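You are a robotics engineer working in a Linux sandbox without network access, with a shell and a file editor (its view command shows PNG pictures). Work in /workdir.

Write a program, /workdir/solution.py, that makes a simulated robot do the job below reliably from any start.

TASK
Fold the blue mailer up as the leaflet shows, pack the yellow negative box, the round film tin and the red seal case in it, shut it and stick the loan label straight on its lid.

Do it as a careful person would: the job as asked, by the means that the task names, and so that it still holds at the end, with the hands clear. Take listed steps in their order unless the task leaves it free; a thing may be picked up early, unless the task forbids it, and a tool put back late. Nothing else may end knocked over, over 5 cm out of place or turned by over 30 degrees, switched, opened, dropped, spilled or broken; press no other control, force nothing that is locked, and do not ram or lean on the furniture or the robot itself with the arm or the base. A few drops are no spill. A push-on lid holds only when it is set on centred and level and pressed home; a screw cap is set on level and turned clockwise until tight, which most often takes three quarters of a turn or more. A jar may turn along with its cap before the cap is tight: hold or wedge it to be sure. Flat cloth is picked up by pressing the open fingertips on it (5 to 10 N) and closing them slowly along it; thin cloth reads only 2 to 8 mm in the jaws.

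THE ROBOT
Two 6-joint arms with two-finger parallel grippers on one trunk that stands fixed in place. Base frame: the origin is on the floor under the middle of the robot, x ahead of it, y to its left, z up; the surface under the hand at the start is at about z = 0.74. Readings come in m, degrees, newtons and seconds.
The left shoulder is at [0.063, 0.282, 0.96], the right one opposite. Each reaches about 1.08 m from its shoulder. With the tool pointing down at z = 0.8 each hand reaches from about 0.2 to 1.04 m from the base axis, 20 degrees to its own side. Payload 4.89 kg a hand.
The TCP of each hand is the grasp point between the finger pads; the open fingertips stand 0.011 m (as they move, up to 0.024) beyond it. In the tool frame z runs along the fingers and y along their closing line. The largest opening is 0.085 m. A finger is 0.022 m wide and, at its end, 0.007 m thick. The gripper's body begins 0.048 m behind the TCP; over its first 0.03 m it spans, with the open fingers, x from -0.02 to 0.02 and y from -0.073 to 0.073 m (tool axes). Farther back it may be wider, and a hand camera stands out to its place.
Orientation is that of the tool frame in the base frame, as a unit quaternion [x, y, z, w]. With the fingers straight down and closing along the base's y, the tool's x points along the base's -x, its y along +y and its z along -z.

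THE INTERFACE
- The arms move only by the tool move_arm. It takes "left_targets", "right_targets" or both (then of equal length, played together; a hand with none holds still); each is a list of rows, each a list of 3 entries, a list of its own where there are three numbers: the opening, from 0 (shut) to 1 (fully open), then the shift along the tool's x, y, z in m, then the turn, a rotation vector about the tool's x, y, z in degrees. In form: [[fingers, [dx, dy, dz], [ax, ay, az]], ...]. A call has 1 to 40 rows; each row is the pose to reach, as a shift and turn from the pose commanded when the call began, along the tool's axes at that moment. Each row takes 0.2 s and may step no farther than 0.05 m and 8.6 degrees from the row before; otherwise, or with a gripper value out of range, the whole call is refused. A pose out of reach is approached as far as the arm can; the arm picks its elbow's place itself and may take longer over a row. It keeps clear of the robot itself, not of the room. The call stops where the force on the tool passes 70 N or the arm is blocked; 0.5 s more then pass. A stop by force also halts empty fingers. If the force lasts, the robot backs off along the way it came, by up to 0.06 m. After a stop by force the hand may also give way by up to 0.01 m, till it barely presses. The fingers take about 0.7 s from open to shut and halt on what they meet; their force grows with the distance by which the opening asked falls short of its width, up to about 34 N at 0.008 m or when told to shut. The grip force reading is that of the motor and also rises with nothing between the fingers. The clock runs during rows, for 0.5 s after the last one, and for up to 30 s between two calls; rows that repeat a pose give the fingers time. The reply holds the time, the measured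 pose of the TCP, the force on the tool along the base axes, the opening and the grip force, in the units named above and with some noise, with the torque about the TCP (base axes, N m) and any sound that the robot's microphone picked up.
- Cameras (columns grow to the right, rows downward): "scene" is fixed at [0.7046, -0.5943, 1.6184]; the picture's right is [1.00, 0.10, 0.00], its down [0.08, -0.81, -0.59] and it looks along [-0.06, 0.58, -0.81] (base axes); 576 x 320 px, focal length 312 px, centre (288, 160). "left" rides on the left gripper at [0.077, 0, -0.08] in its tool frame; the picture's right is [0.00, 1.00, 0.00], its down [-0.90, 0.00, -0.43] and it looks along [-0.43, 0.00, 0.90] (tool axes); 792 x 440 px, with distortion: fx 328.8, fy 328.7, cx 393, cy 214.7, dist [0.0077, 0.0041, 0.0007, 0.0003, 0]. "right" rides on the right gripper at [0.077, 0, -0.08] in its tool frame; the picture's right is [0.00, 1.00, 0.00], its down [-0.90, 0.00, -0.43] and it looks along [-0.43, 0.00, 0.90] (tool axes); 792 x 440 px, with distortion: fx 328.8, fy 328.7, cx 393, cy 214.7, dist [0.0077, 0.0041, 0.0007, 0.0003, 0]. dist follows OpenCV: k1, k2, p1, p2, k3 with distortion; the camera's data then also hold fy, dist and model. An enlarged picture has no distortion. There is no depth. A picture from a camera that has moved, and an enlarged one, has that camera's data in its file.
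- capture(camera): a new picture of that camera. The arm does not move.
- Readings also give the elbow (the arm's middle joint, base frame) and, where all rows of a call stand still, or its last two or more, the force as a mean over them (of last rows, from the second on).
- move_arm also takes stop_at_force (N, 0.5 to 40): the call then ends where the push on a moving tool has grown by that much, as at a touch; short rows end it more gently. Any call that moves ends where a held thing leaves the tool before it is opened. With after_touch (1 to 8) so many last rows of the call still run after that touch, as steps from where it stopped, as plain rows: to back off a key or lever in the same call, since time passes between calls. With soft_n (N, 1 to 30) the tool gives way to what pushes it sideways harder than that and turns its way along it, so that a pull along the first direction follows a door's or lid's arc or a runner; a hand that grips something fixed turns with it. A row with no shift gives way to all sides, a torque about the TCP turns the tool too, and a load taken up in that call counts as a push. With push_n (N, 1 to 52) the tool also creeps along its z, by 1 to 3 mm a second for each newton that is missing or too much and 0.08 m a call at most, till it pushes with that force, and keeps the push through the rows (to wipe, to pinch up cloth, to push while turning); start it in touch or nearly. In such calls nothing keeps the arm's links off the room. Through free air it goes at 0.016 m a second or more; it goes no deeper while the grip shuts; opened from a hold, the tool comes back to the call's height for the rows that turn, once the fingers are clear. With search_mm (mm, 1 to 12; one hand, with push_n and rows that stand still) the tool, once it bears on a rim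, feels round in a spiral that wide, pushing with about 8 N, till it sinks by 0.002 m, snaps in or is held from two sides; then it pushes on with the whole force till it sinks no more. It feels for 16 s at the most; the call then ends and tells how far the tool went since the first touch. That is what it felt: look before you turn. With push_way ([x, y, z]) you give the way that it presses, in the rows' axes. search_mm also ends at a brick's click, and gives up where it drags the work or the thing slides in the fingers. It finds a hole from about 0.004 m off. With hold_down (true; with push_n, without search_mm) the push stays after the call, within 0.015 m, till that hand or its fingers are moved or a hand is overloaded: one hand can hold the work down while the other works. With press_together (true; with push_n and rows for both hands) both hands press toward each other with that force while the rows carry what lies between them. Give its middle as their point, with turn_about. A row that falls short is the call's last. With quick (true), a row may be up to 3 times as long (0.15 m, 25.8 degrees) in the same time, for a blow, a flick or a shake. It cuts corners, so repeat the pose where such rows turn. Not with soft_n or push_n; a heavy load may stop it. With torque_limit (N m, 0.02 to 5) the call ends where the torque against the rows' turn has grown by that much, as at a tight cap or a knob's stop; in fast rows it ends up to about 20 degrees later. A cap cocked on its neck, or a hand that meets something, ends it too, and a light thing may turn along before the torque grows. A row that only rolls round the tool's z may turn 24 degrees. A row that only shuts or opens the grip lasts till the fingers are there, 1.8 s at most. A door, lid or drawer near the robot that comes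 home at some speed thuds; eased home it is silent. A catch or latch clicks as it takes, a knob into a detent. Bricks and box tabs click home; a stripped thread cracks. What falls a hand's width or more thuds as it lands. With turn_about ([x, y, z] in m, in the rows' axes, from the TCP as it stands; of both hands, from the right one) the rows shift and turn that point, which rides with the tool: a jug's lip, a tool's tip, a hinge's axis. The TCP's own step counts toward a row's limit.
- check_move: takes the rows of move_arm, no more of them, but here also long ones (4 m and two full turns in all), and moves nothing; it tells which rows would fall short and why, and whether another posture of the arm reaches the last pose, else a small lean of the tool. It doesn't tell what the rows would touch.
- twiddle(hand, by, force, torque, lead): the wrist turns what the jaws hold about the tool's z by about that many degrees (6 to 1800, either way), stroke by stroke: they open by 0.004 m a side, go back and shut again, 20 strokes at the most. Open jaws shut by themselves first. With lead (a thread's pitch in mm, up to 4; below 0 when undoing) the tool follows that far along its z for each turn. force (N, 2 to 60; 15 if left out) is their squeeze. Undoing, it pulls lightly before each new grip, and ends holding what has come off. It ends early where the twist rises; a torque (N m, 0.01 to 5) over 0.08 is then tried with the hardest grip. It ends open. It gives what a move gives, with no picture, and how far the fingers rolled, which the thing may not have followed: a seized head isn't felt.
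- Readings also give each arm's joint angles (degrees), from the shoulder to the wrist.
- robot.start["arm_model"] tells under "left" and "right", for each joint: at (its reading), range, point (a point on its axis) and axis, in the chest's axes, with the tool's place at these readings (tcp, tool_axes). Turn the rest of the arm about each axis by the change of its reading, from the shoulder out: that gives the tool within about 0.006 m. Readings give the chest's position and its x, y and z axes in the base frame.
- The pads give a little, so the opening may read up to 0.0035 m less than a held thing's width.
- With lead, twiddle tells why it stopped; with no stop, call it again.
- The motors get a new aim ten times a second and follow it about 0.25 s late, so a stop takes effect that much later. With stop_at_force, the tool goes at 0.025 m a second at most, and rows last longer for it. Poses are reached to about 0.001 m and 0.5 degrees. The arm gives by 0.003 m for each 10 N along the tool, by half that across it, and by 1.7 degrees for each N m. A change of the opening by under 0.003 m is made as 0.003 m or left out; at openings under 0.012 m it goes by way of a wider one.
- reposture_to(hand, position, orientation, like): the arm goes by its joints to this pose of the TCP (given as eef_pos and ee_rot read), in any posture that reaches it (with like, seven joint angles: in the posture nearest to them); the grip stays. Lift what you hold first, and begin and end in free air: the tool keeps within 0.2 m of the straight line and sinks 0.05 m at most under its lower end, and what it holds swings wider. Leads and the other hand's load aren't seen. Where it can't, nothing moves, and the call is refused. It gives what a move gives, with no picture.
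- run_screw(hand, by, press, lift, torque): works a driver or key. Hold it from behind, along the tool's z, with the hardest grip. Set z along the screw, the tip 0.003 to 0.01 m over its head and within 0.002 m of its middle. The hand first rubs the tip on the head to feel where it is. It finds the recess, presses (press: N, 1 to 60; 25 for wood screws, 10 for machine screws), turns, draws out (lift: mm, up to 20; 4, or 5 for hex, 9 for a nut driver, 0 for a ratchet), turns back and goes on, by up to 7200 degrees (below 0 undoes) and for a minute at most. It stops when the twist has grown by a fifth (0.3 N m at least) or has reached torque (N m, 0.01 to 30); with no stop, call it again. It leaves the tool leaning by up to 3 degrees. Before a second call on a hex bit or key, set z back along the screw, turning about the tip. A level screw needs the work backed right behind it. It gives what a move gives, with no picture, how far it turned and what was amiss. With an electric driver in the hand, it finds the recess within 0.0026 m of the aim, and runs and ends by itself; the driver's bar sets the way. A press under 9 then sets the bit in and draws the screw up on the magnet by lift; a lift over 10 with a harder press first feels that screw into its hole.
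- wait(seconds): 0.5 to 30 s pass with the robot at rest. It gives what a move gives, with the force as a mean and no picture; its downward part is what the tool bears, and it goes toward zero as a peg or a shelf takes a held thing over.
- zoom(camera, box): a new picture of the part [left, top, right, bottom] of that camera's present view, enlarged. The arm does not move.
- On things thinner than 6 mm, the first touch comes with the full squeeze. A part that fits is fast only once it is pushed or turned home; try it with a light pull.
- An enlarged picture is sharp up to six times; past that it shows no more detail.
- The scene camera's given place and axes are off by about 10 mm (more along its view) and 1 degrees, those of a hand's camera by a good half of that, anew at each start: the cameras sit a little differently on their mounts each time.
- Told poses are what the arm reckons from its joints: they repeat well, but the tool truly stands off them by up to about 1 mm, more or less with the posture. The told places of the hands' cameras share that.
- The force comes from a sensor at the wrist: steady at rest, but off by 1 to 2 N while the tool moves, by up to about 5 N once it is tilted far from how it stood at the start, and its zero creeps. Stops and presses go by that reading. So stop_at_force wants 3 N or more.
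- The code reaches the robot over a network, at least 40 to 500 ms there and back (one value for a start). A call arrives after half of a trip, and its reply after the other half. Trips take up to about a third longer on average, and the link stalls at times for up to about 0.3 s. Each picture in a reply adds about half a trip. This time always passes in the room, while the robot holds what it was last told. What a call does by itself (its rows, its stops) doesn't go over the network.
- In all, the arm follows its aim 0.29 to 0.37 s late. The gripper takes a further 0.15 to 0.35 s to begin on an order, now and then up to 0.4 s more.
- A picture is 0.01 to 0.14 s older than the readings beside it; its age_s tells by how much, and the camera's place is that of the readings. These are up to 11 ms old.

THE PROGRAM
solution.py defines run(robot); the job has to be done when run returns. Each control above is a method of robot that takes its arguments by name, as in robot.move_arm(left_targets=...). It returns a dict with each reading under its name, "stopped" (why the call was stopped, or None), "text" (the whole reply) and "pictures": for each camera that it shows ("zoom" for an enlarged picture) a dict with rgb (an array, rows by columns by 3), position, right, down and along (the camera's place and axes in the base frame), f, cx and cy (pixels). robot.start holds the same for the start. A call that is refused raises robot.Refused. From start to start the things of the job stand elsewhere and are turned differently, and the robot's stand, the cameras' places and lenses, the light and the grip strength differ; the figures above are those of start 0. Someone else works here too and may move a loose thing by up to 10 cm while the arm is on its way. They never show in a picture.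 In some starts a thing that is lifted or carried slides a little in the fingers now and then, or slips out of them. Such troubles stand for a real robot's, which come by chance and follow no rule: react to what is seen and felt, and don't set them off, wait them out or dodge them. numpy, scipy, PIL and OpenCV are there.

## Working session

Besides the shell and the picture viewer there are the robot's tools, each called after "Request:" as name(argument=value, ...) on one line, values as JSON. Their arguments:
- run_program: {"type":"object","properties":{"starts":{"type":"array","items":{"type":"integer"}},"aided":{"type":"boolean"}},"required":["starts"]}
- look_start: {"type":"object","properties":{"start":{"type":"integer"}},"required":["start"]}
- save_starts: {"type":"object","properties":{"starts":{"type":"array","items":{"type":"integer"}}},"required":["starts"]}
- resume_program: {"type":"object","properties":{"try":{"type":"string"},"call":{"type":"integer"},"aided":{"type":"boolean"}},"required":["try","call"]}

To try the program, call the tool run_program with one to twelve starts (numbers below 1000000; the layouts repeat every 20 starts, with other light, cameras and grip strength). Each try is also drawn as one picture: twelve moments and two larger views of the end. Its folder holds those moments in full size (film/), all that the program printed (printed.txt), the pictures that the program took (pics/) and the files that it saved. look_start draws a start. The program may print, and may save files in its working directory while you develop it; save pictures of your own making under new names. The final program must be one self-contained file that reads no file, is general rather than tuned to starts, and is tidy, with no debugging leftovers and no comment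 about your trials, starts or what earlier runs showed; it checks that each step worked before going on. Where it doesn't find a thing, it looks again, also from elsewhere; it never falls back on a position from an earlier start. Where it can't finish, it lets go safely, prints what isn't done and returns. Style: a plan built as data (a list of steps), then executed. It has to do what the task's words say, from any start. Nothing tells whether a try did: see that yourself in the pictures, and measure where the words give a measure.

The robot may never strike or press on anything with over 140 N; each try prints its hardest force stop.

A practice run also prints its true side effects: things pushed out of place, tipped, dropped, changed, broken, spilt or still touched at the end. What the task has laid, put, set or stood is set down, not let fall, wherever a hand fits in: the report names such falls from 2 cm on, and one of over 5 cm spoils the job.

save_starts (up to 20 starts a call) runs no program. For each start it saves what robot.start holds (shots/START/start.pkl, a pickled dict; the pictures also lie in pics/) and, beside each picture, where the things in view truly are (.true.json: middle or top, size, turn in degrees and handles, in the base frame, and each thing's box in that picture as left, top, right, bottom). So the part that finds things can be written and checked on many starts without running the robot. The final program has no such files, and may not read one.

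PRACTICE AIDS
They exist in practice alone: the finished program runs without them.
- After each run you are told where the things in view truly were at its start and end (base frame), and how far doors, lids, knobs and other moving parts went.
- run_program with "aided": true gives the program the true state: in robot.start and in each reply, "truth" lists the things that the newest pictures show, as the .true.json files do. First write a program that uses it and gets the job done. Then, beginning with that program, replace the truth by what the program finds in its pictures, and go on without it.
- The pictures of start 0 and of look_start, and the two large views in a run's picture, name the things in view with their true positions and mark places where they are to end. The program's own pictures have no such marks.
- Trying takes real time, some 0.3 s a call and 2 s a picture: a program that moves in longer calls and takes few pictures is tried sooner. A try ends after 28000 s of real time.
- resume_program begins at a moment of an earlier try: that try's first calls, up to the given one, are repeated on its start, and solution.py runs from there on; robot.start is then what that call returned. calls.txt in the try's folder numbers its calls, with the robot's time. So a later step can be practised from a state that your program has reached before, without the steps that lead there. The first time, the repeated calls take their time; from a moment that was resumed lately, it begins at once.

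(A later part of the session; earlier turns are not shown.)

```bash
cd /workdir; cat src/4_job.py src/6_plan.py
```

```text
# ------------------------------------------------------------------------------------------- what is known of the job

PARKED = looking((-20, 0, 60), 440, 270, 38)
LOOKOUTS = ((640, 330), (760, 300), (500, 330), (640, 480), (640, 80))


class Job:
    """The arms, the cameras and all that they have found."""

    def __init__(self, robot):
        self.robot, self.rig = robot, Rig(robot)
        self.mounts = {hand: np.zeros(6) for hand in HANDS}
        self.mailer = self.tray = self.feeder = self.depth = None
        self.views, self.finished, self.tries = [], set(), 0

    def view(self, hand, holding=False):
        picture = self.robot.capture(camera=hand)['pictures'][hand]
        return View(hand, picture, self.rig.width(hand) / FULL_OPENING, self.mounts[hand], holding)

    def park(self):
        """Both hands go up beside the mailer, from where their cameras see all of it."""
        x, y, yaw = self.mailer.place
        poses = {hand: Frame(x, y, np.clip(yaw, -15, 15), mirror=hand == 'left')(PARKED) for hand in HANDS}
        try:
            self.rig.glide(poses)
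        except Hitch:
            self.retreat()
            for hand, pose in poses.items():
                self.rig.unwind(hand, pose)
            self.rig.glide(poses)

    def look(self, expected):
        """Finds the mailer anew, after a step that should have left its place and creases as in `expected`."""
        for _ in range(2):
            self.park()
            self.views = [self.view(hand) for hand in HANDS]
            before = self.mailer
            self.mailer, fit = track(self.views, before, expected)
            if fit >= GOOD_FIT and np.linalg.norm(self.mailer.place - before.place) < 150:
                return
        raise Hitch('the mailer is not to be made out')

    def in_place(self, hand):
        """Whether that hand's camera shows the mailer where it was last seen."""
        view = self.view(hand)
        expected = cv2.dilate(drawn(view, self.mailer.solids()), np.ones((41, 41))) > 0
        seen = (blue_evidence(view) > .5) & view.clear
        return (seen & ~expected).sum() < .04 * seen.sum() + 1500

    def confirm(self, hand):
        if not self.in_place(hand):
            raise Hitch('the mailer has been moved')

    def search(self, hand, finder, height, last=None):
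        """Looks for a thing where it was last seen and then all over that hand's side, and then from straight above."""
        sign = 1 if hand == 'left' else -1
        spots = [(x, sign * y) for x, y in LOOKOUTS]
        for x, y in ([last.origin[:2]] if last else []) + spots:
            found = Frame(x, y, 0, height)
            for distance, radius in ((430, 260), (330, 60)):
                self.rig.glide({hand: looking(found.origin, distance, 180 - 50 * sign, 8)})
                found = finder([self.view(hand)], found.origin, radius)
                if not found:
                    break
            else:
                return found
        raise Hitch('a thing is not to be found')

    def obstacles(self):
        """What stands beside the mailer, as (frame, middle, half size, height)."""
        return [(self.tray, (0, 0), (76, 126), 24), (self.feeder, (24, 0), (70, 60), 76)]

    def retreat(self):
        """Lets go of the mailer and lifts the hands clear."""
        for hand in HANDS:
            if self.rig.width(hand) > 1.5 and self.rig.grip(hand) > 5:
                self.rig.play({hand: self.rig.aim[hand]._replace(g=min(1., self.rig.width(hand) / FULL_OPENING + .2))}, settle=4)
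        for hand in sorted(HANDS, key=lambda hand: -self.rig.aim[hand].p[2]):
            pose = self.rig.measured(hand)
            if pose.p[2] < TABLE + 250:
                back = shifted(pose, -25 * pose.R[:, 2])
                self.rig.play({hand: [back, shifted(back, (TABLE + 275 - back.p[2]) * UP)]}, step=15)


def survey(job):
    """Finds the flat mailer, the tray and the label, and checks the cameras' mounts against the mailer's outline.

    Where they stand also tells over what range of x the table is sure to be there and free.
    """
    job.mounts = {hand: np.zeros(6) for hand in HANDS}
    x = (640, 520, 760)[job.tries % 3]
    job.rig.glide({'left': looking((x, 210, TABLE), 500, 180, 5), 'right': looking((x, -210, TABLE), 500, 180, 5)})
    views = [job.view(hand) for hand in HANDS]
    job.mailer = find_blank(views)
    if not job.mailer:
        raise Hitch('the mailer is not to be found')
    job.park()
    mailer, mounts, fit = calibrate(views + [job.view(hand) for hand in HANDS], job.mailer)
    if fit < .7:
        job.mailer = None
        raise Hitch('the pictures of the mailer disagree')
    job.mailer, job.mounts = mailer, mounts
    job.tray = job.search('left', lambda views, *where: locate(views, FELT, *where), TABLE + 5)
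    job.feeder = job.search('right', locate_label, FEEDER_TOP)
    standing = (mailer.frame(), FLOOR), (job.tray, rectangle(150, 250))
    job.depth = (min(frame(vec(*corner, 0))[0] for frame, corners in standing for corner in corners),
                 mailer.frame()(low_points(mailer))[:, 0].max())
    job.finished.add('survey')


# ------------------------------------------------------------------------------------------------------- making room

# What a step needs: the points that the hands sweep, the greatest X that they work at, and the least and greatest x.
Room = namedtuple('Room', 'swept farthest xs')
ARM_BASES = np.array([(60, 420), (60, -420)])
REACH = 890
ON_FLOOR = against((-8, 55, BOARD), lean(90, 20, 90))
HOLDERS = [(x, y, 60) for x in (-32, 16) for y in (-195, 195)]  # the cameras of hands that bear on the mailer


def low_points(mailer):
    """The mailer's outline, once as low as the tray and once as low as the feeder."""
    places = folded(mailer.bends)
    points = np.vstack([np.vstack([PRISMS[name].corners, PRISMS[name].marks]) @ R.T + t for name, (R, t) in places.items()])
    points = points[np.argsort(-np.hypot(points[:, 0], points[:, 1]))]
    layers = [points[points[:, 2] < height] for height in (32, 84)]
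    return np.unique(np.vstack([layer[np.unique(np.degrees(np.arctan2(layer[:, 1], layer[:, 0])) // 3, return_index=True)[1]]
                                for layer in layers]), axis=0)


def set_out(places, points):
    """The x and y in the room of points of the mailer's frame, for each of many places of the mailer."""
    places, points = np.float32(places), np.float32(points)
    turn = np.radians(places[:, 2:])
    return (places[:, :1] + np.cos(turn) * points[:, 0] - np.sin(turn) * points[:, 1],
            places[:, 1:2] + np.sin(turn) * points[:, 0] + np.cos(turn) * points[:, 1])


def clearance(job, places, points):
    least = np.full(len(places), 100.)
    for frame, middle, half, height in job.obstacles():
        seen = np.c_[frame.local(np.c_[places[:, :2], 0 * least])[:, :2] - middle, places[:, 2] - frame.yaw]
        along, across = (abs(part) - size for part, size in zip(set_out(seen, points[points[:, 2] < height + 8]), half))
        least = np.minimum(least, np.maximum(np.maximum(along, across), .707 * (along + across)).min(1, initial=100))
    return least


def lacks(job, places, room):
    """By how much the mailer at these places misses each thing that a step needs; below 0 it has that much to spare."""
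    points = np.vstack([low_points(job.mailer), HOLDERS, np.reshape(room.swept, (-1, 3))])
    x, y = set_out(places, [*FLOOR, (room.farthest, 50), (room.farthest, -50)])
    reach = np.hypot(x[:, 4:] - ARM_BASES[:, 0], y[:, 4:] - ARM_BASES[:, 1]).min(1)
    return np.array([3 - clearance(job, places, points), job.depth[0] - 20 - x[:, :4].min(1), x[:, 4] - job.depth[1] + 20,
                     reach - REACH, room.xs[0] - places[:, 0], places[:, 0] - room.xs[1], 4 * (abs(places[:, 2]) - 15)])


def best_place(job, rooms):
    """A place that the mailer can be dragged straight to, which suits the first of `rooms` and if possible the later ones."""
    now = job.mailer.place
    grid = np.meshgrid(np.arange(*rooms[0].xs, 8.) + 5, np.arange(-220, 240, 5.), np.arange(-12, 13, 4.))
    places = np.stack(grid, -1).reshape(-1, 3)
    lack = lacks(job, places, rooms[0])
    cost = (20 * (lack + 4).clip(0) + 3 * (lack + 14).clip(0)).sum(0)
    cost += abs(places[:, 2]) + .05 * abs(places[:, 0] - 580) + .03 * np.linalg.norm(places - now, axis=1)
    order = np.argsort(cost)[:2000]
    places, cost = places[order], cost[order]
    for room in rooms[1:]:
        cost += np.minimum((lacks(job, places, room) + 6).clip(0).sum(0), 25)
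    points = np.vstack([low_points(job.mailer), HOLDERS])
    free = min(clearance(job, now[None], points)[0], 5)
    for share in np.linspace(.1, 1, 10):
        cost += 30 * (free - clearance(job, now + share * (places - now), points)).clip(0)
    return places[cost.argmin()]


def dragging(mailer, side):
    """Where a finger bears to drag the mailer: far out, or it would not turn it. The pose is that of the left side."""
    if 8 < mailer[side + 'outer'] and not mailer.rolled(side):
        return ON_FLOOR
    return tip_at((-8, 105, RIM) if mailer.rolled(side) else (-8, 145, BOARD), lean(90, 0, 90))


def drag(job, goal):
    """Slides the mailer over the table under two fingers; they go a little farther, since they creep on the card."""
    rig, start = job.rig, job.mailer.place
    goal = start + 1.08 * (goal - start)
    poses = {hand: dragging(job.mailer, side) for hand, side in zip(HANDS, 'LR')}

    def both(places, *offsets):
        return {hand: [Frame(*place, mirror=hand == 'right')(shifted(pose, vec(*offset))) for place in places for offset in offsets]
                for hand, pose in poses.items()}
    rig.glide(both([start], (-25, 15, 90)))
    job.confirm('left')
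    rig.glide(both([start], (-5, 3, 20), (0, 0, 6)), step=20)
    for hand, pose in poses.items():
        poses[hand] = shifted(pose, (rig.feel(hand, -14 * UP).p[2] - TABLE - pose.p[2]) * UP)
    rig.go(both([start], (0, 0, -4)), settle=1)
    rig.go(both(np.linspace(start, goal, 9)[1:], (0, 0, -4)), step=10, settle=1)
    rig.glide(both([goal], (0, 0, 12), (-25, 15, 90)), step=20)


def make_room(job, rooms):
    last = np.inf
    for _ in range(4):
        place = job.mailer.place
        if lacks(job, place[None], rooms[0]).max() <= 0 or np.linalg.norm(place - last) < 3:
            return
        goal, last = best_place(job, rooms), place
        if np.linalg.norm(goal - place) < 5:
            return
        drag(job, goal)
        job.look(dict(zip(Mailer.PLACE, goal)))


# -------------------------------------------------------------------------------------------------------------- plan

def ground(side, *areas):
    """Points that fill areas beside the mailer, each given as (least x, greatest x, reach, height)."""
    return [(x, y if side == 'L' else -y, z) for low, high, reach, z in areas
            for x in np.linspace(low, high, 2 + (high - low) // 45) for y in range(reach, 130, -20)]


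def ear_room(side):
    return Room(ground(side, (-110, 10, 232, 60), (10, 170, 266, 45), (-110, 160, 172, 0)), 150, (500, 700))


def roll_room(side):
    return Room(ground(side, (-16, 16, 266, 0), (-22, 22, 308, 75)), 150, (500, 700))


WALL_ROOM = Room([], 242, (500, 700))
PACK_ROOM = Room(ground('L', (-20, 130, 195, 0)), 150, (500, 700))
FRONT_ROOM = Room([], 150, (500, 700))
LABEL_ROOM = Room([], 70, (570, 700))


def bent(ease, **least):
    """Whether creases are bent that far at least; after each further try, `ease` less will do."""
    return lambda job: all(job.mailer[name] >= angle - ease * max(0, job.tries - 1) for name, angle in least.items())


def squared(job):
    slack = 1.5 * max(0, job.tries - 1)
    return all(UPRIGHT - slack < job.mailer[name] < 90.5 + slack for name in SQUARE) and job.mailer['lid'] > -8 - slack


def locked(side, job):
    return side + 'tabs' in job.finished and job.mailer.rolled(side)


def slid(item, job):
    place = packed(job, item)
    return place is not None and (place[1] - item.end) * np.sign(item.end) > -4


def label_straight(job):
    error = label_on_lid(job, job.views)
    return error is not None and abs(error[2]) < 5 and abs(error[0]) < 13 and abs(error[1]) < 22


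# A step is tried till it is done; `expected` is how it should leave the creases.
Step = namedtuple('Step', 'name do done room expected')
PLAN = [
    Step('find the mailer, the tray and the label', survey, lambda job: 'survey' in job.finished, None, {}),
    Step('fold the back wall up', fold_back, bent(4, back=82), WALL_ROOM,
         {'back': 79, 'lid': -13, 'flap': 25, 'Lback ear': -25, 'Rback ear': -25}),
    Step('fold the front wall up', fold_front, bent(4, front=84), FRONT_ROOM, {'front': 85, 'Lfront ear': -30, 'Rfront ear': -30}),
    *(Step(f'fold the {name} ears in', partial(fold_ears, side), bent(2, **{side + 'front ear': EAR_IN, side + 'back ear': EAR_IN}),
           ear_room(side), {'front': 80, 'back': 75, side + 'front ear': 88, side + 'back ear': 86})
      for name, side in (('right', 'R'), ('left', 'L'))),
    Step('stand the front and back walls upright', square_walls, squared, WALL_ROOM, {'front': 88, 'back': 88, 'lid': 0}),
    *(Step(f'roll the {name} wall in', partial(roll_side, side), partial(locked, side), roll_room(side),
           {'front': 88, 'back': 88, side + 'outer': 90, side + 'top': 90, side + 'inner': 90})
      for name, side in (('left', 'L'), ('right', 'R'))),
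    *(step for item in ITEMS for step in (
        Step(f'pack the {item.name}', partial(pack, item), lambda job, item=item: packed(job, item) is not None, PACK_ROOM, {}),
        Step(f'slide the {item.name} to its end', partial(slide, item), partial(slid, item), None, {}))[:2 if item.end else 1]),
    *(Step(f'fold the {name} wing in', partial(fold_wing, side), bent(2, **{side + 'wing': 83}), None, {side + 'wing': 90, 'lid': 0})
      for name, side in (('right', 'R'), ('left', 'L'))),
    Step('fold the flap in', fold_flap, bent(3, flap=54), None, {'lid': 2, 'flap': 64}),
    Step('shut the lid', shut_lid, bent(0, lid=86), None, {'lid': 91, 'flap': 89}),
    Step('lay the label on the lid', lay_label, lambda job: label_on_lid(job, job.views) is not None, LABEL_ROOM, {}),
    Step('press the label on', press_label, lambda job: 'pressed' in job.finished and label_straight(job), None, {}),
]
TRIES = 4


def carry_out(job, step, later):
    """Tries a step till a look shows that it is done; gives whether it is."""
    job.tries = 0
    while not step.done(job):
        if job.tries == TRIES:
            return False
        try:
            if step.room:
                make_room(job, [step.room] + [other.room for other in later if other.room][:3])
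            step.do(job)
        except (Hitch, job.robot.Refused) as hitch:
            print(f'Hitch in "{step.name}": {hitch}')
            job.retreat()
        if job.mailer:
            job.look(step.expected)
        job.tries += 1
    return True


def run(robot):
    job = Job(robot)
    for k, step in enumerate(PLAN):
        try:
            done = carry_out(job, step, PLAN[k + 1:])
        except Exception as trouble:
            print(f'Gave up: {trouble!r}')
            job.retreat()
            done = False
        if not done:
            print('Not done: ' + '; '.join(step.name for step in PLAN[k:]))
            return
    print('All done.')
```

```bash
cd /workdir; sed -n 1,290p src/5_steps.py
```

```text
# ------------------------------------------------------------------------------------------------ folding the walls

BESIDE = tip_at((-40, -210, 160), DOWN)
GENTLE = 35
SQUARE = {'front': 86, 'back': 86}
EAR_IN = 72
UPRIGHT = 84


def pry(work, pose, out, edge, highest, level=None):
    """Lifts a flat panel's edge by the friction of one pad, and so far that it stays up a little.

    `pose` has that pad on the table at the edge, and `out` points away from the edge. `edge(angle, preload)` is the
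    edge's way. The table's height is felt beside the edge, or on the panel at the pose `level`.
    """
    near = shifted(pose, 8 * out)
    probe = level or near
    work.glide([shifted(probe, 40 * UP), shifted(probe, 6 * UP)], step=25)
    pose = shifted(pose, (work.feel(-12 * UP).p[2] - probe.p[2] + .5) * UP)
    work.go([shifted(level, 15 * UP), shifted(near, 15 * UP), shifted(near, 6 * UP)] if level else shifted(near, 3 * UP), step=25)
    free = work.rig.force(work.hand)
    lift = [shifted(pose, edge(angle, 8 + work.job.tries)) for angle in (0, 0, 0, 2, 4, *range(6, highest + 1, 3))]
    work.go([shifted(pose, 8 * out)] * 2 + lift, step=3, settle=1)
    caught = np.linalg.norm(work.rig.force(work.hand) - free) > 2.5
    work.glide([shifted(pose, edge(highest) + 16 * out), shifted(pose, edge(highest)[2] * UP + 8 * out)], step=15)
    if not caught:
        raise Hitch('the edge has slipped off the finger')


def nearer_side(job):
    return 'L' if job.mailer.frame()(vec(300, 0, 0))[1] > 20 else 'R'


def raise_lid(work):
    """Stands the flap up, pinches it and swings the lid and the back wall up by it."""
    y, out, R = -40, vec(1, 0, 0), lean(0, 4, 270)
    bends = {name: work.bend(name) for name in ('back', 'lid', 'flap')}

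    def edge(angle, preload=0):
        return spot('flap', (300 - preload, y, 0), {'flap': angle})[0] - vec(300, y, 0)

    def pinching(back, g=0., lid=0):
        R = lean(180, max(0, back - 60) * .55, 270)
        return tip_at(spot('lid', (244, y, BOARD / 2), {'back': back, 'lid': lid})[0] - 26 * R[:, 2], R, g)
    if sum(bends.values()) < 40:
        pose = pad_at((300, y, 0), R, 1., out)
        if bends['flap'] < 10:
            pry(work, pose, out, edge, 39)
        else:
            work.glide(shifted(pose, 8 * out + 90 * UP))
        work.glide(shifted(pose, 8 * out + 3 * UP), step=15)
        work.go([shifted(pose, edge(angle) - vec(3 * (angle < 70), 0, 10 + .4 * max(0, angle - 45)))
                 for angle in (12, 18, 24, 30, 37, 45, 55, 65, 75, 82, 90)], step=6)
        work.go([shifted(pinching(0, g), (BOARD / 2 - FULL_OPENING / 2 * g) * out) for g in (.8, .6, .4, .2)], step=5)
        start = 0
    else:
        start, around = bends['back'], pinching(bends['back'], 1., bends['lid'])
        work.glide([shifted(around, 80 * UP), around], step=20)
    work.go(pinching(start), step=5, settle=4)
    if work.rig.width(work.hand) < 1.5:
        raise Hitch('the flap is not between the fingers')
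    work.go([pinching(back) for back in (10, 20, 35, 50, 65, 80, 95, 105, 115) if back > start], step=12, settle=1, carrying=True)
    work.go([pinching(back) for back in (100, 85, 70, 55)], step=20)
    work.go(pinching(55, .7), settle=3)
    work.glide([shifted(pinching(55, .7), 50 * UP), tip_at((215, y, 230), lean(0, 0, 225))])


def fold_back(job):
    """Card springs back, so the wall is pressed far past upright."""
    work = Work(job, nearer_side(job))
    work.hold(against((-40, 0, BOARD), lean(170, 32, 90)))
    if work.bend('back') < 35:
        raise_lid(work)
    else:
        work.glide([tip_at((130, -240, 270), DOWN), tip_at((240, -200, 250), DOWN)])
    work.glide([tip_at((240, -50, 230), DOWN), tip_at((235, -50, 150), DOWN)])
    work.go([pushing('back', 61.5 + r, -55, lean(0, by), {'back': angle}) for angle, r, by in (
        (55, 185, 5), (75, 175, 15), (90, 160, 25), (97, 120, 30), (102, 80, 30), (105, 52, 30), (115, 50, 30), (130, 48, 30),
        (140, 48, 25), (150, 50, 25), (160, 52, 25), (168, 52, 25))], step=10, settle=1, limit=GENTLE)
    work.dwell(7 + 4 * job.tries)
    work.go([pushing('back', 110, -40, lean(0, 30), {'back': angle}) for angle in (140, 120, 100)]
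            + [tip_at((130, -100, 80), lean(0, 15))], step=12)
    work.glide([tip_at((150, -230, 130), DOWN), tip_at((20, -240, 200), DOWN)])
    work.release()


def fold_front(job):
    work = Work(job)
    y, out, R = -68, vec(-1, 0, 0), lean(180, 4, 270)

    def edge(angle, preload=0):
        return spot('front', (-124.3 + preload, y, 0), {'front': angle})[0] - vec(-124.3, y, 0)

    def pressing(angle, y=-75, by=25):
        return pushing('front', -113, y, lean(215, by, 200), {'front': angle})
    work.hold(against((27, -10, BOARD), lean(108, 30, 165)))
    work.go(BESIDE)
    if work.bend('front') < 20:
        work.go(tip_at((-70, -110, 130), R, 1.))
        pry(work, pad_at((-124.3, y, 0), R, 1., out), out, edge, 63, pad_at((-68, -94, BOARD), R, 1., out))
    under = against((-124.3, y, 0), DOWN, out)
    work.glide([shifted(work.frame.local(work.rig.aim[work.hand]), vec(-10, 0, 30)), shifted(under, 10 * out + 100 * UP),
                shifted(under, 10 * out + 6 * UP)], step=25)
    work.go([shifted(under, edge(angle) - 4 * out - 10 * UP) for angle in (18, 24, 30, 37, 45, 55, 65)], step=6)
    work.go([pressing(80, y, 10), pressing(100, y, 20)] + [pressing(angle) for angle in (120, 135, 148, 158, 167)],
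            step=8, settle=1, limit=GENTLE)
    work.dwell(5 + 4 * job.tries)
    work.go([pressing(angle) for angle in (150, 130, 110, 90, 70)], step=12)
    work.glide([tip_at((-110, -120, 100), DOWN), BESIDE])
    work.release()


def fold_ears(side, job):
    work = Work(job, side)

    def front_ear(angle):
        return pushing('Rfront ear', -80, -150, DOWN, {**SQUARE, 'Rfront ear': angle})
    work.hold(ON_FLOOR)
    work.go(BESIDE)
    if work.bend('front ear') < EAR_IN:
        work.glide([shifted(front_ear(-50), 70 * UP), front_ear(-50)], step=25)
        work.go([front_ear(angle) for angle in (-15, 15, 45, 70, 90, 110, 130, 145, 160, 175)], step=10, settle=1, limit=GENTLE)
        work.dwell(3 * job.tries)
        work.go([front_ear(angle) for angle in (150, 120, 90, 60)] + [shifted(front_ear(60), 70 * UP)], step=15)
    if work.bend('back ear') < EAR_IN:
        under_wing = lean(282, 44)
        sweep = [pushing('Rback ear', 86, -150, lean(*tilt), {**SQUARE, 'Rback ear': angle}) for angle, *tilt in (
            (0, 282, 44), (25, 282, 44), (50, 255, 35, 190), (70, 225, 26, 205), (90, 215, 24, 200), (110, 208, 25, 195),
            (130, 200, 26, 190), (145, 195, 28, 190), (160, 195, 30, 190), (175, 195, 30, 190))]
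        work.glide([tip_at(point, under_wing) for point in ((40, -200, 130), (120, -166, 110), (120, -163, 75))], step=25)
        work.go([tip_at((120, -150, 26), under_wing)] + sweep, step=10, settle=1, limit=GENTLE)
        work.dwell(3 * job.tries)
        work.go([sweep[7], sweep[5], sweep[3], shifted(sweep[3], vec(-20, -40, 70))], step=15)
    work.glide(BESIDE)
    work.release()


def square_walls(job):
    """The side walls only fit between front and back walls that stand, and don't lean in; the ears' folding tips them out.

    They are pushed in till their ears meet the floor, which straightens the lid too, and are then eased back from inside.
    """
    work = Work(job, nearer_side(job))
    slanted = lean(180, 25)

    def front(angle):
        return pushing('front', -115, -50, DOWN, {'front': angle})

    def back(angle, r, by):
        return pushing('back', 61.5 + r, -55, lean(0, by), {'back': angle})

    def inside(name, x, R):
        points = (spot(name, (x, -45, BOARD), {name: angle}) for angle in (108, 96, 87.5, 87.5, 87.5, 108))
        return [against(point, R, -normal) for point, normal in points]
    work.hold(ON_FLOOR)
    work.go(BESIDE)
    if work.bend('front') < UPRIGHT + 1:
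        work.glide([shifted(front(60), 70 * UP), front(60)], step=30)
        work.go([front(85), front(96 + 2 * job.tries)], step=6, settle=1, limit=12)
        work.go([front(60), shifted(front(60), 70 * UP), BESIDE], step=20)
    if work.bend('back') < UPRIGHT + 1 or work.bend('lid') < -6:
        work.glide([tip_at((40, -245, 220), DOWN), tip_at((230, -220, 220), DOWN), tip_at((235, -55, 200), DOWN), back(50, 185, 5)])
        work.go([back(60, 175, 10), back(72, 160, 20), back(82, 140, 25), back(88, 120, 25), back(97 + 2 * job.tries, 110, 25)],
                step=8, settle=1, limit=14)
        work.glide([back(70, 110, 25), tip_at((170, -240, 150), DOWN), tip_at((20, -245, 180), DOWN), BESIDE], step=30)
    work.glide(tip_at((0, -45, 100), slanted))
    work.go(inside('back', 115, slanted) + inside('front', -115, DOWN), step=12)
    work.glide([tip_at((-35, -45, 110), DOWN), BESIDE])
    work.release()


ROLLING = lean(180, 35)


def stand_side(work):
    """Stands the outer wall up and bends the inner one in; it ends with the open fingers astride them."""
    out, rest = vec(0, -1, 0), vec(0, -240, 0)

    def edge(inner, preload=0, outer=0):
        return spot('Rinner', rest - preload * out, {'Router': outer, 'Rtop': inner / 2, 'Rinner': inner / 2})[0] - rest

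    def rolling(outer, inner, g, x, by):
        point, normal = spot('Rinner', (x, -220, 0), {'Router': outer, 'Rtop': .3 * inner, 'Rinner': .7 * inner})
        return one_against(point, lean(180, by), normal, g, -out)
    work.go(BESIDE._replace(g=1.))
    if work.bend('top') + work.bend('inner') > 90:
        path = [pad_at(spot('Router', (15, -163, -2), {'Router': angle})[0], ROLLING, 1., out)
                for angle in np.linspace(work.bend('outer') - 15, 90, 5)]
        work.glide([shifted(path[0], 70 * UP), path[0]], step=25)
        work.go(path + [rolling(90, 120, .7, 15, 35)], step=8, settle=1, limit=GENTLE)
        return
    if work.bend('outer') + work.bend('top') + work.bend('inner') < 14:
        pry(work, pad_at(rest, lean(270, 4), 1., out), out, edge, 66)
        work.go(shifted(pad_at(rest, lean(270, 4), 1., out), 8 * out + 85 * UP))
    under = tip_at(rest + 10 * out, DOWN)
    work.glide([shifted(under, 3 * out + 90 * UP), shifted(under, 3 * out + 90 * UP), shifted(under, 3 * out + 6 * UP)], step=20)
    work.go([shifted(under, edge(inner, 0, outer) - 20 * UP)
             for outer, inner in ((0, 26), (0, 30), (2, 42), (6, 52), (12, 55), (20, 55), (30, 55))]
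            + [rolling(*stage) for stage in ((45, 55, 0, 4, 8), (60, 55, 0, 9, 16), (75, 55, .35, 14, 26), (90, 55, .7, 15, 35),
                                             (90, 80, .7, 15, 35), (90, 100, .7, 15, 35), (90, 120, .7, 15, 35))], step=8, settle=1)


def roll_side(side, job):
    """Rolls the inner wall over the ears, pinches it so that its tabs stand over the floor's slots, and presses them in."""
    work, rig = Work(job, side), job.rig

    def astride(g, z):
        return tip_at((15, -111 + FULL_OPENING / 2 * max(g, .14), z), ROLLING, g)
    work.hold(ON_FLOOR)
    stand_side(work)
    work.release()
    for g, z in ((.55, 44), (.45, 36), (.35, 31), (.25, 28)):
        work.go(astride(g, z), step=5, settle=2)
    rig.clicked = False
    work.go(astride(.04, 27), settle=5)
    for again in range(3):
        if again:
            rig.fingers(work.hand, .45)
            rig.fingers(work.hand, 0.)
        if rig.width(work.hand) < 12.5:
            work.go(astride(rig.aim[work.hand].g, -3), step=3, settle=3)
            if not rig.clicked:
                work.go(astride(rig.aim[work.hand].g, -8), step=3, settle=5)
            rig.go({work.hand: rig.measured(work.hand)})
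        if rig.clicked:
            job.finished.add(side + 'tabs')
            break
    rig.fingers(work.hand, 1.)
    work.glide([shifted(astride(.04, 27), 90 * UP, 1.), BESIDE._replace(g=1.)], step=25)


# ----------------------------------------------------------------------------------------------------------- packing

# `spot` is where a thing is set down; from there it is slid along to `end`, where the hand has no room.
Item = namedtuple('Item', 'name look packed_look width height spot end')
ITEMS = (Item('yellow negative box', YELLOW_BOX, YELLOW_BOX, 48, 17, (1.5, -30), -66),
         Item('round film tin', TIN, TIN_STICKER, 56, 17, (24, 30), 63),
         Item('red seal case', RED_CASE, RED_CASE, 46, 16, (-8, 2), None))
GRIP = lean(180, 20)
CARRY = 88


def packed(job, item):
    """Where the thing lies in the mailer, as (x, y, yaw) in the mailer's frame, or None."""
    frame, far_end = job.mailer.frame(), item.spot[1] > 20
    found = locate([job.views[far_end]], item.packed_look, frame(vec(0, 50 * far_end, BOARD + item.height)), 90 - 40 * far_end)
    if found:
        x, y, _ = frame.local(found.origin)
        if abs(x) < 45 and abs(y) < 85:
            return vec(x, y, wrap(found.yaw - frame.yaw, 180))
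    return None


def pick(job, item):
    """Takes the thing across its width and lifts it; gives the poses at which it was gripped and to which it was lifted."""
    rig = job.rig
    found = job.search('left', lambda views, *where: locate(views, item.look, *where), TABLE + 5 + item.height, job.tray)
    bearing = job.tray.yaw if item.look is TIN else found.yaw
    for _ in range(3):
        place = Frame(*found.origin[:2], wrap(bearing + 50, 180) - 50, TABLE + 5)
        grip = place(against((0, 0, 2.5), GRIP, g=item.width / FULL_OPENING))._replace(g=(item.width + 16) / FULL_OPENING)
        rig.glide({'left': shifted(grip, CARRY * UP)})
        found, before = locate([job.view('left', holding=True)], item.look, found.origin, 130), found
        if not found:
            raise Hitch(f'the {item.name} is out of sight')
        if np.linalg.norm(found.origin - before.origin) < 6:
            break
        bearing = bearing if item.look is TIN else found.yaw
    rig.go({'left': shifted(grip, 30 * UP)}, step=20)
    rig.go({'left': grip}, step=5, limit=10)
    rig.fingers('left', (item.width - 9) / FULL_OPENING)
    if abs(rig.width('left') - item.width) > 4:
        raise Hitch(f'the {item.name} is not gripped right')
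    rig.rise('left', CARRY, step=15, carrying=True)
    return rig.aim['left']


def set_down(rig, item, drop):
    """Lowers what the left hand holds till it rests, about `drop` further down; gives how much higher than that it was."""
    start = rig.aim['left'].p[2]
    rig.go({'left': shifted(rig.aim['left'], -min(15, drop) * UP)}, step=10, carrying=True)
    return rig.feel('left', -(drop - 5) * UP, step=4, force=4.5, carrying=True).p[2] - (start - drop)


def let_go(rig, item):
    rig.go({'left': shifted(rig.aim['left'], .5 * UP, (item.width + 7) / FULL_OPENING)}, settle=3)
    rig.rise('left', CARRY, step=15)


def pack(item, job):
```

```bash
cd /workdir; sed -n 290,540p src/5_steps.py; cat dev/tail.py
```

```text
def pack(item, job):
    rig, frame = job.rig, job.mailer.frame()
    lifted = pick(job, item)
    over = frame(against((*item.spot, BOARD + 2.5 + CARRY), GRIP, g=item.width / FULL_OPENING))._replace(g=lifted.g)
    aside = shifted(over, frame.R @ vec(-20, 250 - item.spot[1], 0))
    try:
        rig.glide({'left': [aside, over]}, step=25, carrying=True)
        job.mailer, fit = track([job.view('right')], job.mailer, {})
        frame = job.mailer.frame()
        goal = frame(vec(*item.spot, BOARD + item.height + CARRY))
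        held = locate([job.view('left', holding=True)], item.packed_look, goal, 30)
        if not held or np.linalg.norm(held.origin - goal) > 14:
            raise Hitch(f'the {item.name} has slipped, or the mailer has been moved')
        rig.glide({'left': shifted(rig.aim['left'], goal - held.origin)}, carrying=True)
        if set_down(rig, item, CARRY) > 8 + 12 * (job.tries > 1):
            raise Hitch(f'the {item.name} does not reach the floor')
    except Hitch:
        if abs(rig.width('left') - item.width) < 4:
            rig.go({'left': [over, aside, lifted]}, step=20)
            set_down(rig, item, CARRY)
            let_go(rig, item)
        raise
    let_go(rig, item)
    rig.glide({'left': shifted(aside, 60 * UP)})


def slide(item, job):
    """Pushes the thing to its end of the mailer with the shut fingers."""
    work = Work(job, 'L')
    x, y, _ = packed(job, item)
    way = np.sign(item.end)

    def behind(middle, z):
        return against((x, way * (item.width / 2 + 10) - middle, z), GRIP)
    start, end = y - 6 * way, item.end
    work.glide([tip_at((-20, -200, 160), GRIP), behind(start, 100)])
    work.go(behind(start, 30), step=20)
    work.go(behind(start, 7), step=5, limit=8)
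    work.go([behind(end, 7), behind(end, 7), behind(end - 5 * way, 7)], step=6)
    work.glide([behind(end - 5 * way, 100), tip_at((-20, -200, 160), GRIP)], step=25)


# ---------------------------------------------------------------------------------------------------------- shutting

ON_RIM = tip_at((10, 114, RIM + 2), lean(90, 18, 90))


def fold_wing(side, job):
    """The lid's own crease is the weaker one, so the helper holds the lid by its flap and bears down on it."""
    work = Work(job, side)
    bends = {name: work.bend(name) for name in ('back', 'lid', 'flap')}
    R = lean(180, np.clip(sum(bends.values()) - 90, 0, 35), 90) @ turn_y(-20)
    pinch = tip_at(spot('flap', (276, 35, BOARD / 2), bends)[0], R)

    def off(distance):
        return shifted(pinch, -distance * R[:, 2], .6)

    def wing(angle, toward):
        return pushing('Rwing', 195, -139, lean(toward, 30), {**bends, 'Rwing': angle})
    work.glide(tip_at((0, -235, 200), DOWN), [shifted(off(80), vec(0, 80, 0)), off(70)])
    job.confirm(work.hand)
    work.glide(helper=off(0), step=20)
    work.go(helper=pinch, settle=4)
    if work.rig.width(work.helper) < 1.5:
        raise Hitch('the flap is not between the fingers')
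    work.rig.bear(work.helper, 20)
    work.glide([shifted(wing(-25, 300), vec(0, -50, 0)), wing(-25, 300)], step=25)
    work.go([wing(*stage) for stage in ((0, 300), (15, 300), (30, 300), (45, 295), (60, 285), (75, 270), (90, 250), (105, 230),
                                        (120, 215), (135, 205), (150, 195), (165, 190), (178, 190))], step=10, settle=1, limit=20)
    work.dwell(2 * job.tries)
    work.glide([wing(150, 195), wing(120, 215), wing(90, 250), wing(65, 270), tip_at((0, -235, 200), DOWN)], step=20)
    work.go(helper=pinch)
    work.go(helper=off(0), settle=3)
    work.glide(helper=[off(70), shifted(off(80), vec(0, 100, 0))], step=25)


def fold_flap(job):
    """Presses down on the flap's edge till its crease gives, and then on its face."""
    work = Work(job)
    back, lid, flap = (work.bend(name) for name in ('back', 'lid', 'flap'))

    def edge(angle):
        return against(spot('flap', (300, 30, BOARD / 2), {'back': back, 'lid': lid, 'flap': angle})[0] + 1.5 * UP, DOWN)
    work.hold(ON_RIM, 30, (-30, 60, 80))
    work.glide([shifted(edge(flap), vec(-40, -100, 40)), shifted(edge(flap), 20 * UP), shifted(edge(flap), 5 * UP)], step=25)
    sweep = [edge(angle) for angle in np.linspace(flap, 80, 7)[1:]] + [
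        pushing('flap', 244 + reach, 30, lean(200, by), {'back': back, 'lid': lid + more, 'flap': angle})
        for more, angle, reach, by in ((0, 92, 45, 5), (7, 102, 35, 10), (17, 110, 30, 15), (32, 114, 28, 20), (42, 116, 28, 24))]
    work.go(sweep, step=7, settle=1, limit=20)
    work.dwell(2 + 3 * job.tries)
    work.go(sweep[-2:3:-1], step=15)
    work.glide([shifted(sweep[4], 50 * UP), shifted(sweep[4], vec(-40, -120, 60))], step=25)
    work.release()


def shut_lid(job):
    """With one finger on the flap and one on the lid, steers the flap in behind the front wall; then presses the lid home."""
    work = Work(job)
    start = work.bend('lid')

    def steering(lid, flap, reach, opening=37):
        bends = {'back': 89, 'lid': lid, 'flap': flap}
        point, (fold, normal) = spot('flap', (244 + reach, 0, 0), bends)[0], spot('lid', (244, 0, 0), bends)
        by = max(-10, lid - 91 + math.degrees(math.asin(min(1, (fold - point) @ normal / opening))))
        return pad_at(point, lean(180, by, 270), opening / FULL_OPENING, vec(-1, 0, 0))

    def pressing(lid, by, opening):
        return pad_at(spot('lid', (212, 0, 0), {'back': 89, 'lid': lid})[0], lean(180, by, 270), opening / FULL_OPENING, vec(1, 0, 0))
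    work.hold(ON_RIM, 25, (-30, 60, 80))
    if start < 65:
        first = steering(start, work.bend('flap') - 4, 32)
        work.glide([shifted(first, vec(0, -100, 50)), shifted(first, 20 * UP), first], step=25)
        work.go([steering(max(lid, start), *rest) for lid, *rest in (
            (0, 95, 31), (5, 108, 30), (18, 110, 30), (30, 110, 30), (45, 110, 30), (58, 112, 29), (66, 112, 28), (72, 112, 26))],
            step=8, settle=1, limit=20)
        work.go([pressing(73, 22, 45), pressing(75, 10, 55)], step=5, settle=1, limit=20)
    else:
        work.glide(shifted(pressing(start, 0, 60), 40 * UP))
    work.go([pressing(80, 0, 60), pressing(86, -5, 60), pressing(95 + job.tries, -5, 60)], step=5, settle=2, limit=20)
    work.rig.rise(work.hand, 80)
    work.release()


# --------------------------------------------------------------------------------------------------------- labelling

LABEL_SPOT = vec(2, -18, RIM)
CORNER = vec(-28, -52, 0)
BOND = -15.3  # from here on the label sticks to its backing


def holding_label(skew, offset, by, g=0.):
    """The fingers at the label's corner, `by` off the vertical; `skew` swings the hand about the pads' normal."""
    R = lean(180, by, 270)
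    return tip_at(CORNER + vec(*offset) - 11 * sin(abs(skew)) * R[:, 2], R @ turn_y(skew), g)


def peel(job):
    """Takes the label by a corner and rolls it up off its backing, which takes far less force than pulling.

    Gives `holding_label` with the skew that was used.
    """
    rig = job.rig
    job.feeder = job.search('right', locate_label, FEEDER_TOP, job.feeder)
    rig.glide({'right': looking(job.feeder.origin, 200, 250, 12)})
    label = locate_label([job.view('right')], job.feeder.origin, 30)
    if not label or np.linalg.norm(label.origin - job.feeder.origin) > 8:
        raise Hitch('the label has been moved')
    lid = Frame(*job.mailer.frame()(LABEL_SPOT)[:2], job.mailer['yaw'], TABLE + RIM)
    stages = ((label, (-50, 0, 80), 40), (label, (-46, 0, 3), 55), (label, (10, 0, 20), 10), (label, (10, 0, 90), 55),
              (lid, (25, 28, 85), 58), (lid, (-10, 0, 10), 58), (lid, (-50, 0, 20), 55))
    skew = next((skew for skew in (0, 25, -15, 35, -25, 45)
                 if rig.reaches('right', [frame(holding_label(skew, *stage)) for frame, *stage in stages])), None)
    if skew is None:
        raise Hitch('the label is out of reach')
    holding = partial(holding_label, skew)
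    rig.glide({'right': [label(holding(*stage, .35)) for stage in (((-50, 0, 80), 40), ((-44, 0, 35), 55))]})
    rig.go({'right': [label(holding((x, 0, 3), 55, .35)) for x in (-42, 0)]}, step=5, limit=8)
    pinch, *arc = (label(holding((BOND - CORNER[0] - r * cos(angle), 0, r * sin(angle)), 90 - angle))
                   for angle, r in ((35, 12.5), (60, 12.5), (80, 12.5), (80, 24)))
    rig.go({'right': pinch}, settle=5)
    rig.play({'right': arc}, step=3)
    rig.play({'right': [label(holding((10, 0, 45), 40)), label(holding((10, 0, 90), 55))]}, step=8, settle=1)
    return holding


def label_on_lid(job, views):
    """How far the label lies off its place on the lid, as (x, y, yaw) in the mailer's frame, or None."""
    frame = job.mailer.frame()
    found = locate(views, LABEL, frame(LABEL_SPOT), 60)
    return found and vec(*(frame.local(found.origin) - LABEL_SPOT)[:2], wrap(found.yaw - frame.yaw, 180))


def line_up(job, holding):
    """Lowers the label onto its place, by sight; it slides on the lid till it is pressed. Gives the hand's frame."""
    rig = job.rig
    aside = rig.aim['right']

    def sighting():
        view = job.view('left')
        job.mailer, _ = track([view], job.mailer, {})
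        return job.mailer.frame(), label_on_lid(job, [view])
    for _ in range(3):
        rig.glide({'right': aside, 'left': job.mailer.frame()(looking(LABEL_SPOT, 390, 90, 15))}, step=20)
        frame, _ = sighting()
        carrier = Frame(*frame(LABEL_SPOT)[:2], frame.yaw, TABLE + RIM)
        rig.glide({'right': carrier(holding((25, 28, 85), 58))}, step=20)
        if job.in_place('left'):
            break
    rig.glide({'right': [carrier(holding(offset, 58)) for offset in ((10, 12, 45), (0, 0, 26), (0, 0, 16))]}, step=6)
    worst = np.inf
    for _ in range(3):
        frame, error = sighting()
        if error is None or not 1 < np.linalg.norm(error / (7, 7, 1.5)) < .9 * worst:
            break
        worst = np.linalg.norm(error / (7, 7, 1.5))
        origin = frame(LABEL_SPOT) + turn_z(-error[2]) @ (carrier.origin - frame(LABEL_SPOT + vec(*error[:2], 0)))
        carrier = Frame(*origin[:2], carrier.yaw - error[2], TABLE + RIM)
        rig.glide({'right': [carrier(holding(z * UP, 58)) for z in (24, 24, 16)]}, step=3)
    rig.glide({'right': carrier(holding(11 * UP, 55))}, step=3)
    return carrier


def tack(job):
    """The left hand presses the label on at two points, and stays on the second."""
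    rig = job.rig
    for x, y, stay in ((13, 35, False), (23, -5, True)):
        pose = job.mailer.frame()(against(LABEL_SPOT + vec(x, y, 0), lean(65, 27, 65)))
        rig.glide({'left': [shifted(pose, 35 * UP), shifted(pose, 8 * UP)]}, step=25)
        rig.feel('left', -18 * UP, force=8)
        if stay:
            rig.bear('left', 10)
        else:
            rig.rise('left', 25)


def lay_label(job):
    """Takes the label to the lid, or back to the feeder where that fails, and slips the fingers off it."""
    rig = job.rig
    holding = peel(job)
    carrier, aside = job.feeder, rig.aim['right']
    try:
        carrier = line_up(job, holding)
        tack(job)
    finally:
        if carrier is job.feeder:
            rig.play({'right': [shifted(rig.aim['right'], 50 * UP), aside, carrier(holding(10 * UP, 55))]}, step=12)
        rig.play({'right': carrier(holding(11 * UP, 55, .14))}, settle=3)
        rig.play({'right': [carrier(holding(offset, 55, .14)) for offset in ((-8, 0, 12), (-26, 0, 14), (-50, 0, 20))]}, step=5)
    rig.rise('left', 80)
    rig.glide({'right': carrier(holding((-50, -110, 130), 30))})


def press_label(job):
    """Dabs the label down from its middle outward; strokes would drag the mailer along."""
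    work = Work(job)
    error = label_on_lid(job, job.views)
    label = Frame(*(LABEL_SPOT[:2] + error[:2]), error[2], RIM)
    spots = [(x * (-1) ** row, 13 * row) for row in (0, 1, 2, 3, 4, -1, -2, -3, -4) for x in np.linspace(35, -35, 5)]
    middle = label(tip_at((0, 0, 0), DOWN))
    work.glide([shifted(middle, 70 * UP), shifted(middle, 8 * UP)], step=25)
    level = work.feel(-16 * UP).p[2] - middle.p[2]
    work.go([label(tip_at((*at, level + z), DOWN)) for at in spots for z in (7, 3, -1, -4, -4, 7)], step=18)
    work.rig.rise(work.hand, 80, step=25)
    job.finished.add('pressed')




# ===================================================================================================== dev harness
import pickle as _pickle, time as _time, traceback as _tb, base64 as _b64, copy as _copy
_LOG, _TXT = [], open('log.txt', 'w')
def _say(*a):
    print(*a, file=_TXT, flush=True)
def _short(n):
    n = n.replace('blue mailer ', '').replace('right ', 'R').replace('left ', 'L').replace('wall top', 'top').replace(' wall', '').replace('lid wing', 'wing').replace('tuck ', '')
    return n
def _true(truth):
    T = {t['name']: t for t in truth or []}
    out = {_short(n): t['now'] for n, t in T.items() if 'now' in t and n.startswith('blue mailer')}
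    if 'blue mailer' in T:
        m = T['blue mailer']; out.update(x=m['centre'][0]*1000, y=m['centre'][1]*1000, yaw=wrap(m['yaw']+90))
    return out
class _Proxy:
    def __init__(s, robot, n0):
        s._r, s.start, s.Refused, s.n, s.clock, s.truth, s.fmax = robot, robot.start, robot.Refused, n0, 0, [], 0
    def __getattr__(s, name):
        def call(**k):
            s.n += 1
            r = getattr(s._r, name)(**k)
            s.clock = r.get('clock', s.clock)
            if name == 'capture':
                s.truth = r.get('truth')
                s.pic = r['pictures'][k['camera']]
            return r
        return call
def _state(job):
    return dict(mounts=job.mounts, mailer=job.mailer and (job.mailer.place, job.mailer.bends), depth=job.depth, finished=set(job.finished),
                aim={h: tuple(p) for h, p in job.rig.aim.items()},
                frames={k: (*v.origin[:2], v.yaw, v.origin[2]) for k, v in vars(job).items() if isinstance(v, Frame)},
                extra={k: v for k, v in vars(job).items() if isinstance(v, (dict, float, int, np.ndarray)) and k != 'mounts'})
_view, _look, _play, _carry, _track = Job.view, Job.look, Rig.play, carry_out, track
def _view2(job, hand, *a, **k):
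    v = _view(job, hand, *a, **k); R = job.robot
    v.n, v.truth = R.n, R.truth
    _LOG.append(dict(kind='view', n=R.n, hand=hand, opening=job.rig.width(hand)/FULL_OPENING, mount=job.mounts[hand], a=a, k=k, truth=R.truth,
                     pic={q: w for q, w in R.pic.items() if q != 'rgb'}, jpg=cv2.imencode('.png', np.uint8(R.pic['rgb']))[1], state=_copy.deepcopy(_state(job))))
    return v
def track(views, before, expected, *a, **k):
    t = _time.process_time()
    m, fit = _track(views, before, expected, *a, **k)
    T = {}
    for v in views: T.update(_true(v.truth))
    _LOG.append(dict(kind='track', ns=[v.n for v in views], before=(before.place, before.bends), expected=expected, true=T, got=(m.place, m.bends), fit=fit))
    keys = [*Mailer.PLACE, *m.showing()[1:]]
    _say(f'  track {[v.n for v in views]} fit {fit:.2f} {_time.process_time()-t:.1f}s', ' '.join(
        f'{q}={m[q]:.0f}' + (f'({T[q]:.0f}!)' if q in T and abs(T[q]-m[q]) > (2 if q in Mailer.PLACE else 4) else '')
        for q in keys if q in Mailer.PLACE or abs(m[q]-before[q]) > 3 or abs(T.get(q, m[q])-m[q]) > 4))
    return m, fit
def _play2(rig, paths, *a, **k):
    n0, start = rig.robot.n, dict(rig.aim)
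    why = _play(rig, paths, *a, **k)
    f = {h: np.round(rig.reply[h+'_wrist_force']).astype(int).tolist() for h in paths}
    _LOG.append(dict(kind='play', n=(n0+1, rig.robot.n), paths={h: [tuple(p) for p in (v if isinstance(v, list) else [v])] for h, v in paths.items()},
                     start={h: tuple(p) for h, p in start.items()}, a=a, k=k, why=why, text=rig.reply['text'],
                     measured={h: tuple(rig.measured(h)) for h in HANDS}, step=_STEP[0], mailer=_STEP[1].mailer and (_STEP[1].mailer.place, _STEP[1].mailer.bends)))
    if _STEP[0] is not None and _STEP[0] >= _TRACE and rig.robot._r.start.get('truth') and min(rig.aim[h].p[2] for h in paths) < TABLE+190:
        r = rig.robot.capture(camera='scene'); _LOG[-1]['truth'] = r.get('truth')
    heard = [l for l in rig.reply['text'].splitlines() if 'heard' in l]
    if (why and 'as much as was asked' not in why) or heard or max(np.linalg.norm(v) for v in f.values()) > 33:
        _say(f'    call {rig.robot.n}', why or '', heard, f, [round(rig.width(h), 1) for h in paths])
    return why
_STEP = [None, None]
_TRACE = 17
def carry_out(job, step, later):
    k = len(PLAN)-len(later)-1
    _STEP[:] = k, job
    _LOG.append(dict(kind='step', k=k, n=job.robot.n, state=_copy.deepcopy(_state(job))))
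    _say(f'[{k}] call {job.robot.n} t={job.robot.clock:.0f} {step.name}')
    if _STOP is not None and k >= _STOP:
        raise KeyboardInterrupt
    return _carry(job, step, later)
_print = print
def print(*a, **k):
    _print(*a, **k)
    if 'file' not in k: _say('  >>', f'(call {_STEP[1].robot.n})' if _STEP[1] else '', *a)
Job.view, Rig.play = _view2, _play2
_run, _init = run, Job.__init__
def run(robot):
    global PLAN
    R = _Proxy(robot, _RESUME['n'] if _RESUME else 0)
    if _RESUME:
        R.start = R.wait(seconds=.5)
        def init(job, robot):
            _init(job, robot); S = _RESUME['state']
            job.mounts, job.depth, job.finished = S['mounts'], S['depth'], S['finished']
            job.mailer = Mailer(*S['mailer'])
            for q, v in S['frames'].items(): setattr(job, q, Frame(*v))
            for q, v in S['extra'].items(): setattr(job, q, v)
            job.rig.aim = {h: Pose(*p) for h, p in S['aim'].items()}
            _STEP[:] = _RESUME['k'], job
            job.look({})
        Job.__init__ = init
        PLAN[:_RESUME['k']] = [step._replace(done=lambda job: True) for step in PLAN[:_RESUME['k']]]
    try:
        _run(R)
    except KeyboardInterrupt:
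        pass
    except Exception:
        _say(_tb.format_exc()); _print(_tb.format_exc())
    finally:
        _say(f'end call {R.n} t={R.clock:.0f} cpu={_time.process_time():.0f}')
        _pickle.dump(_LOG, open('log.pkl', 'wb'))
```

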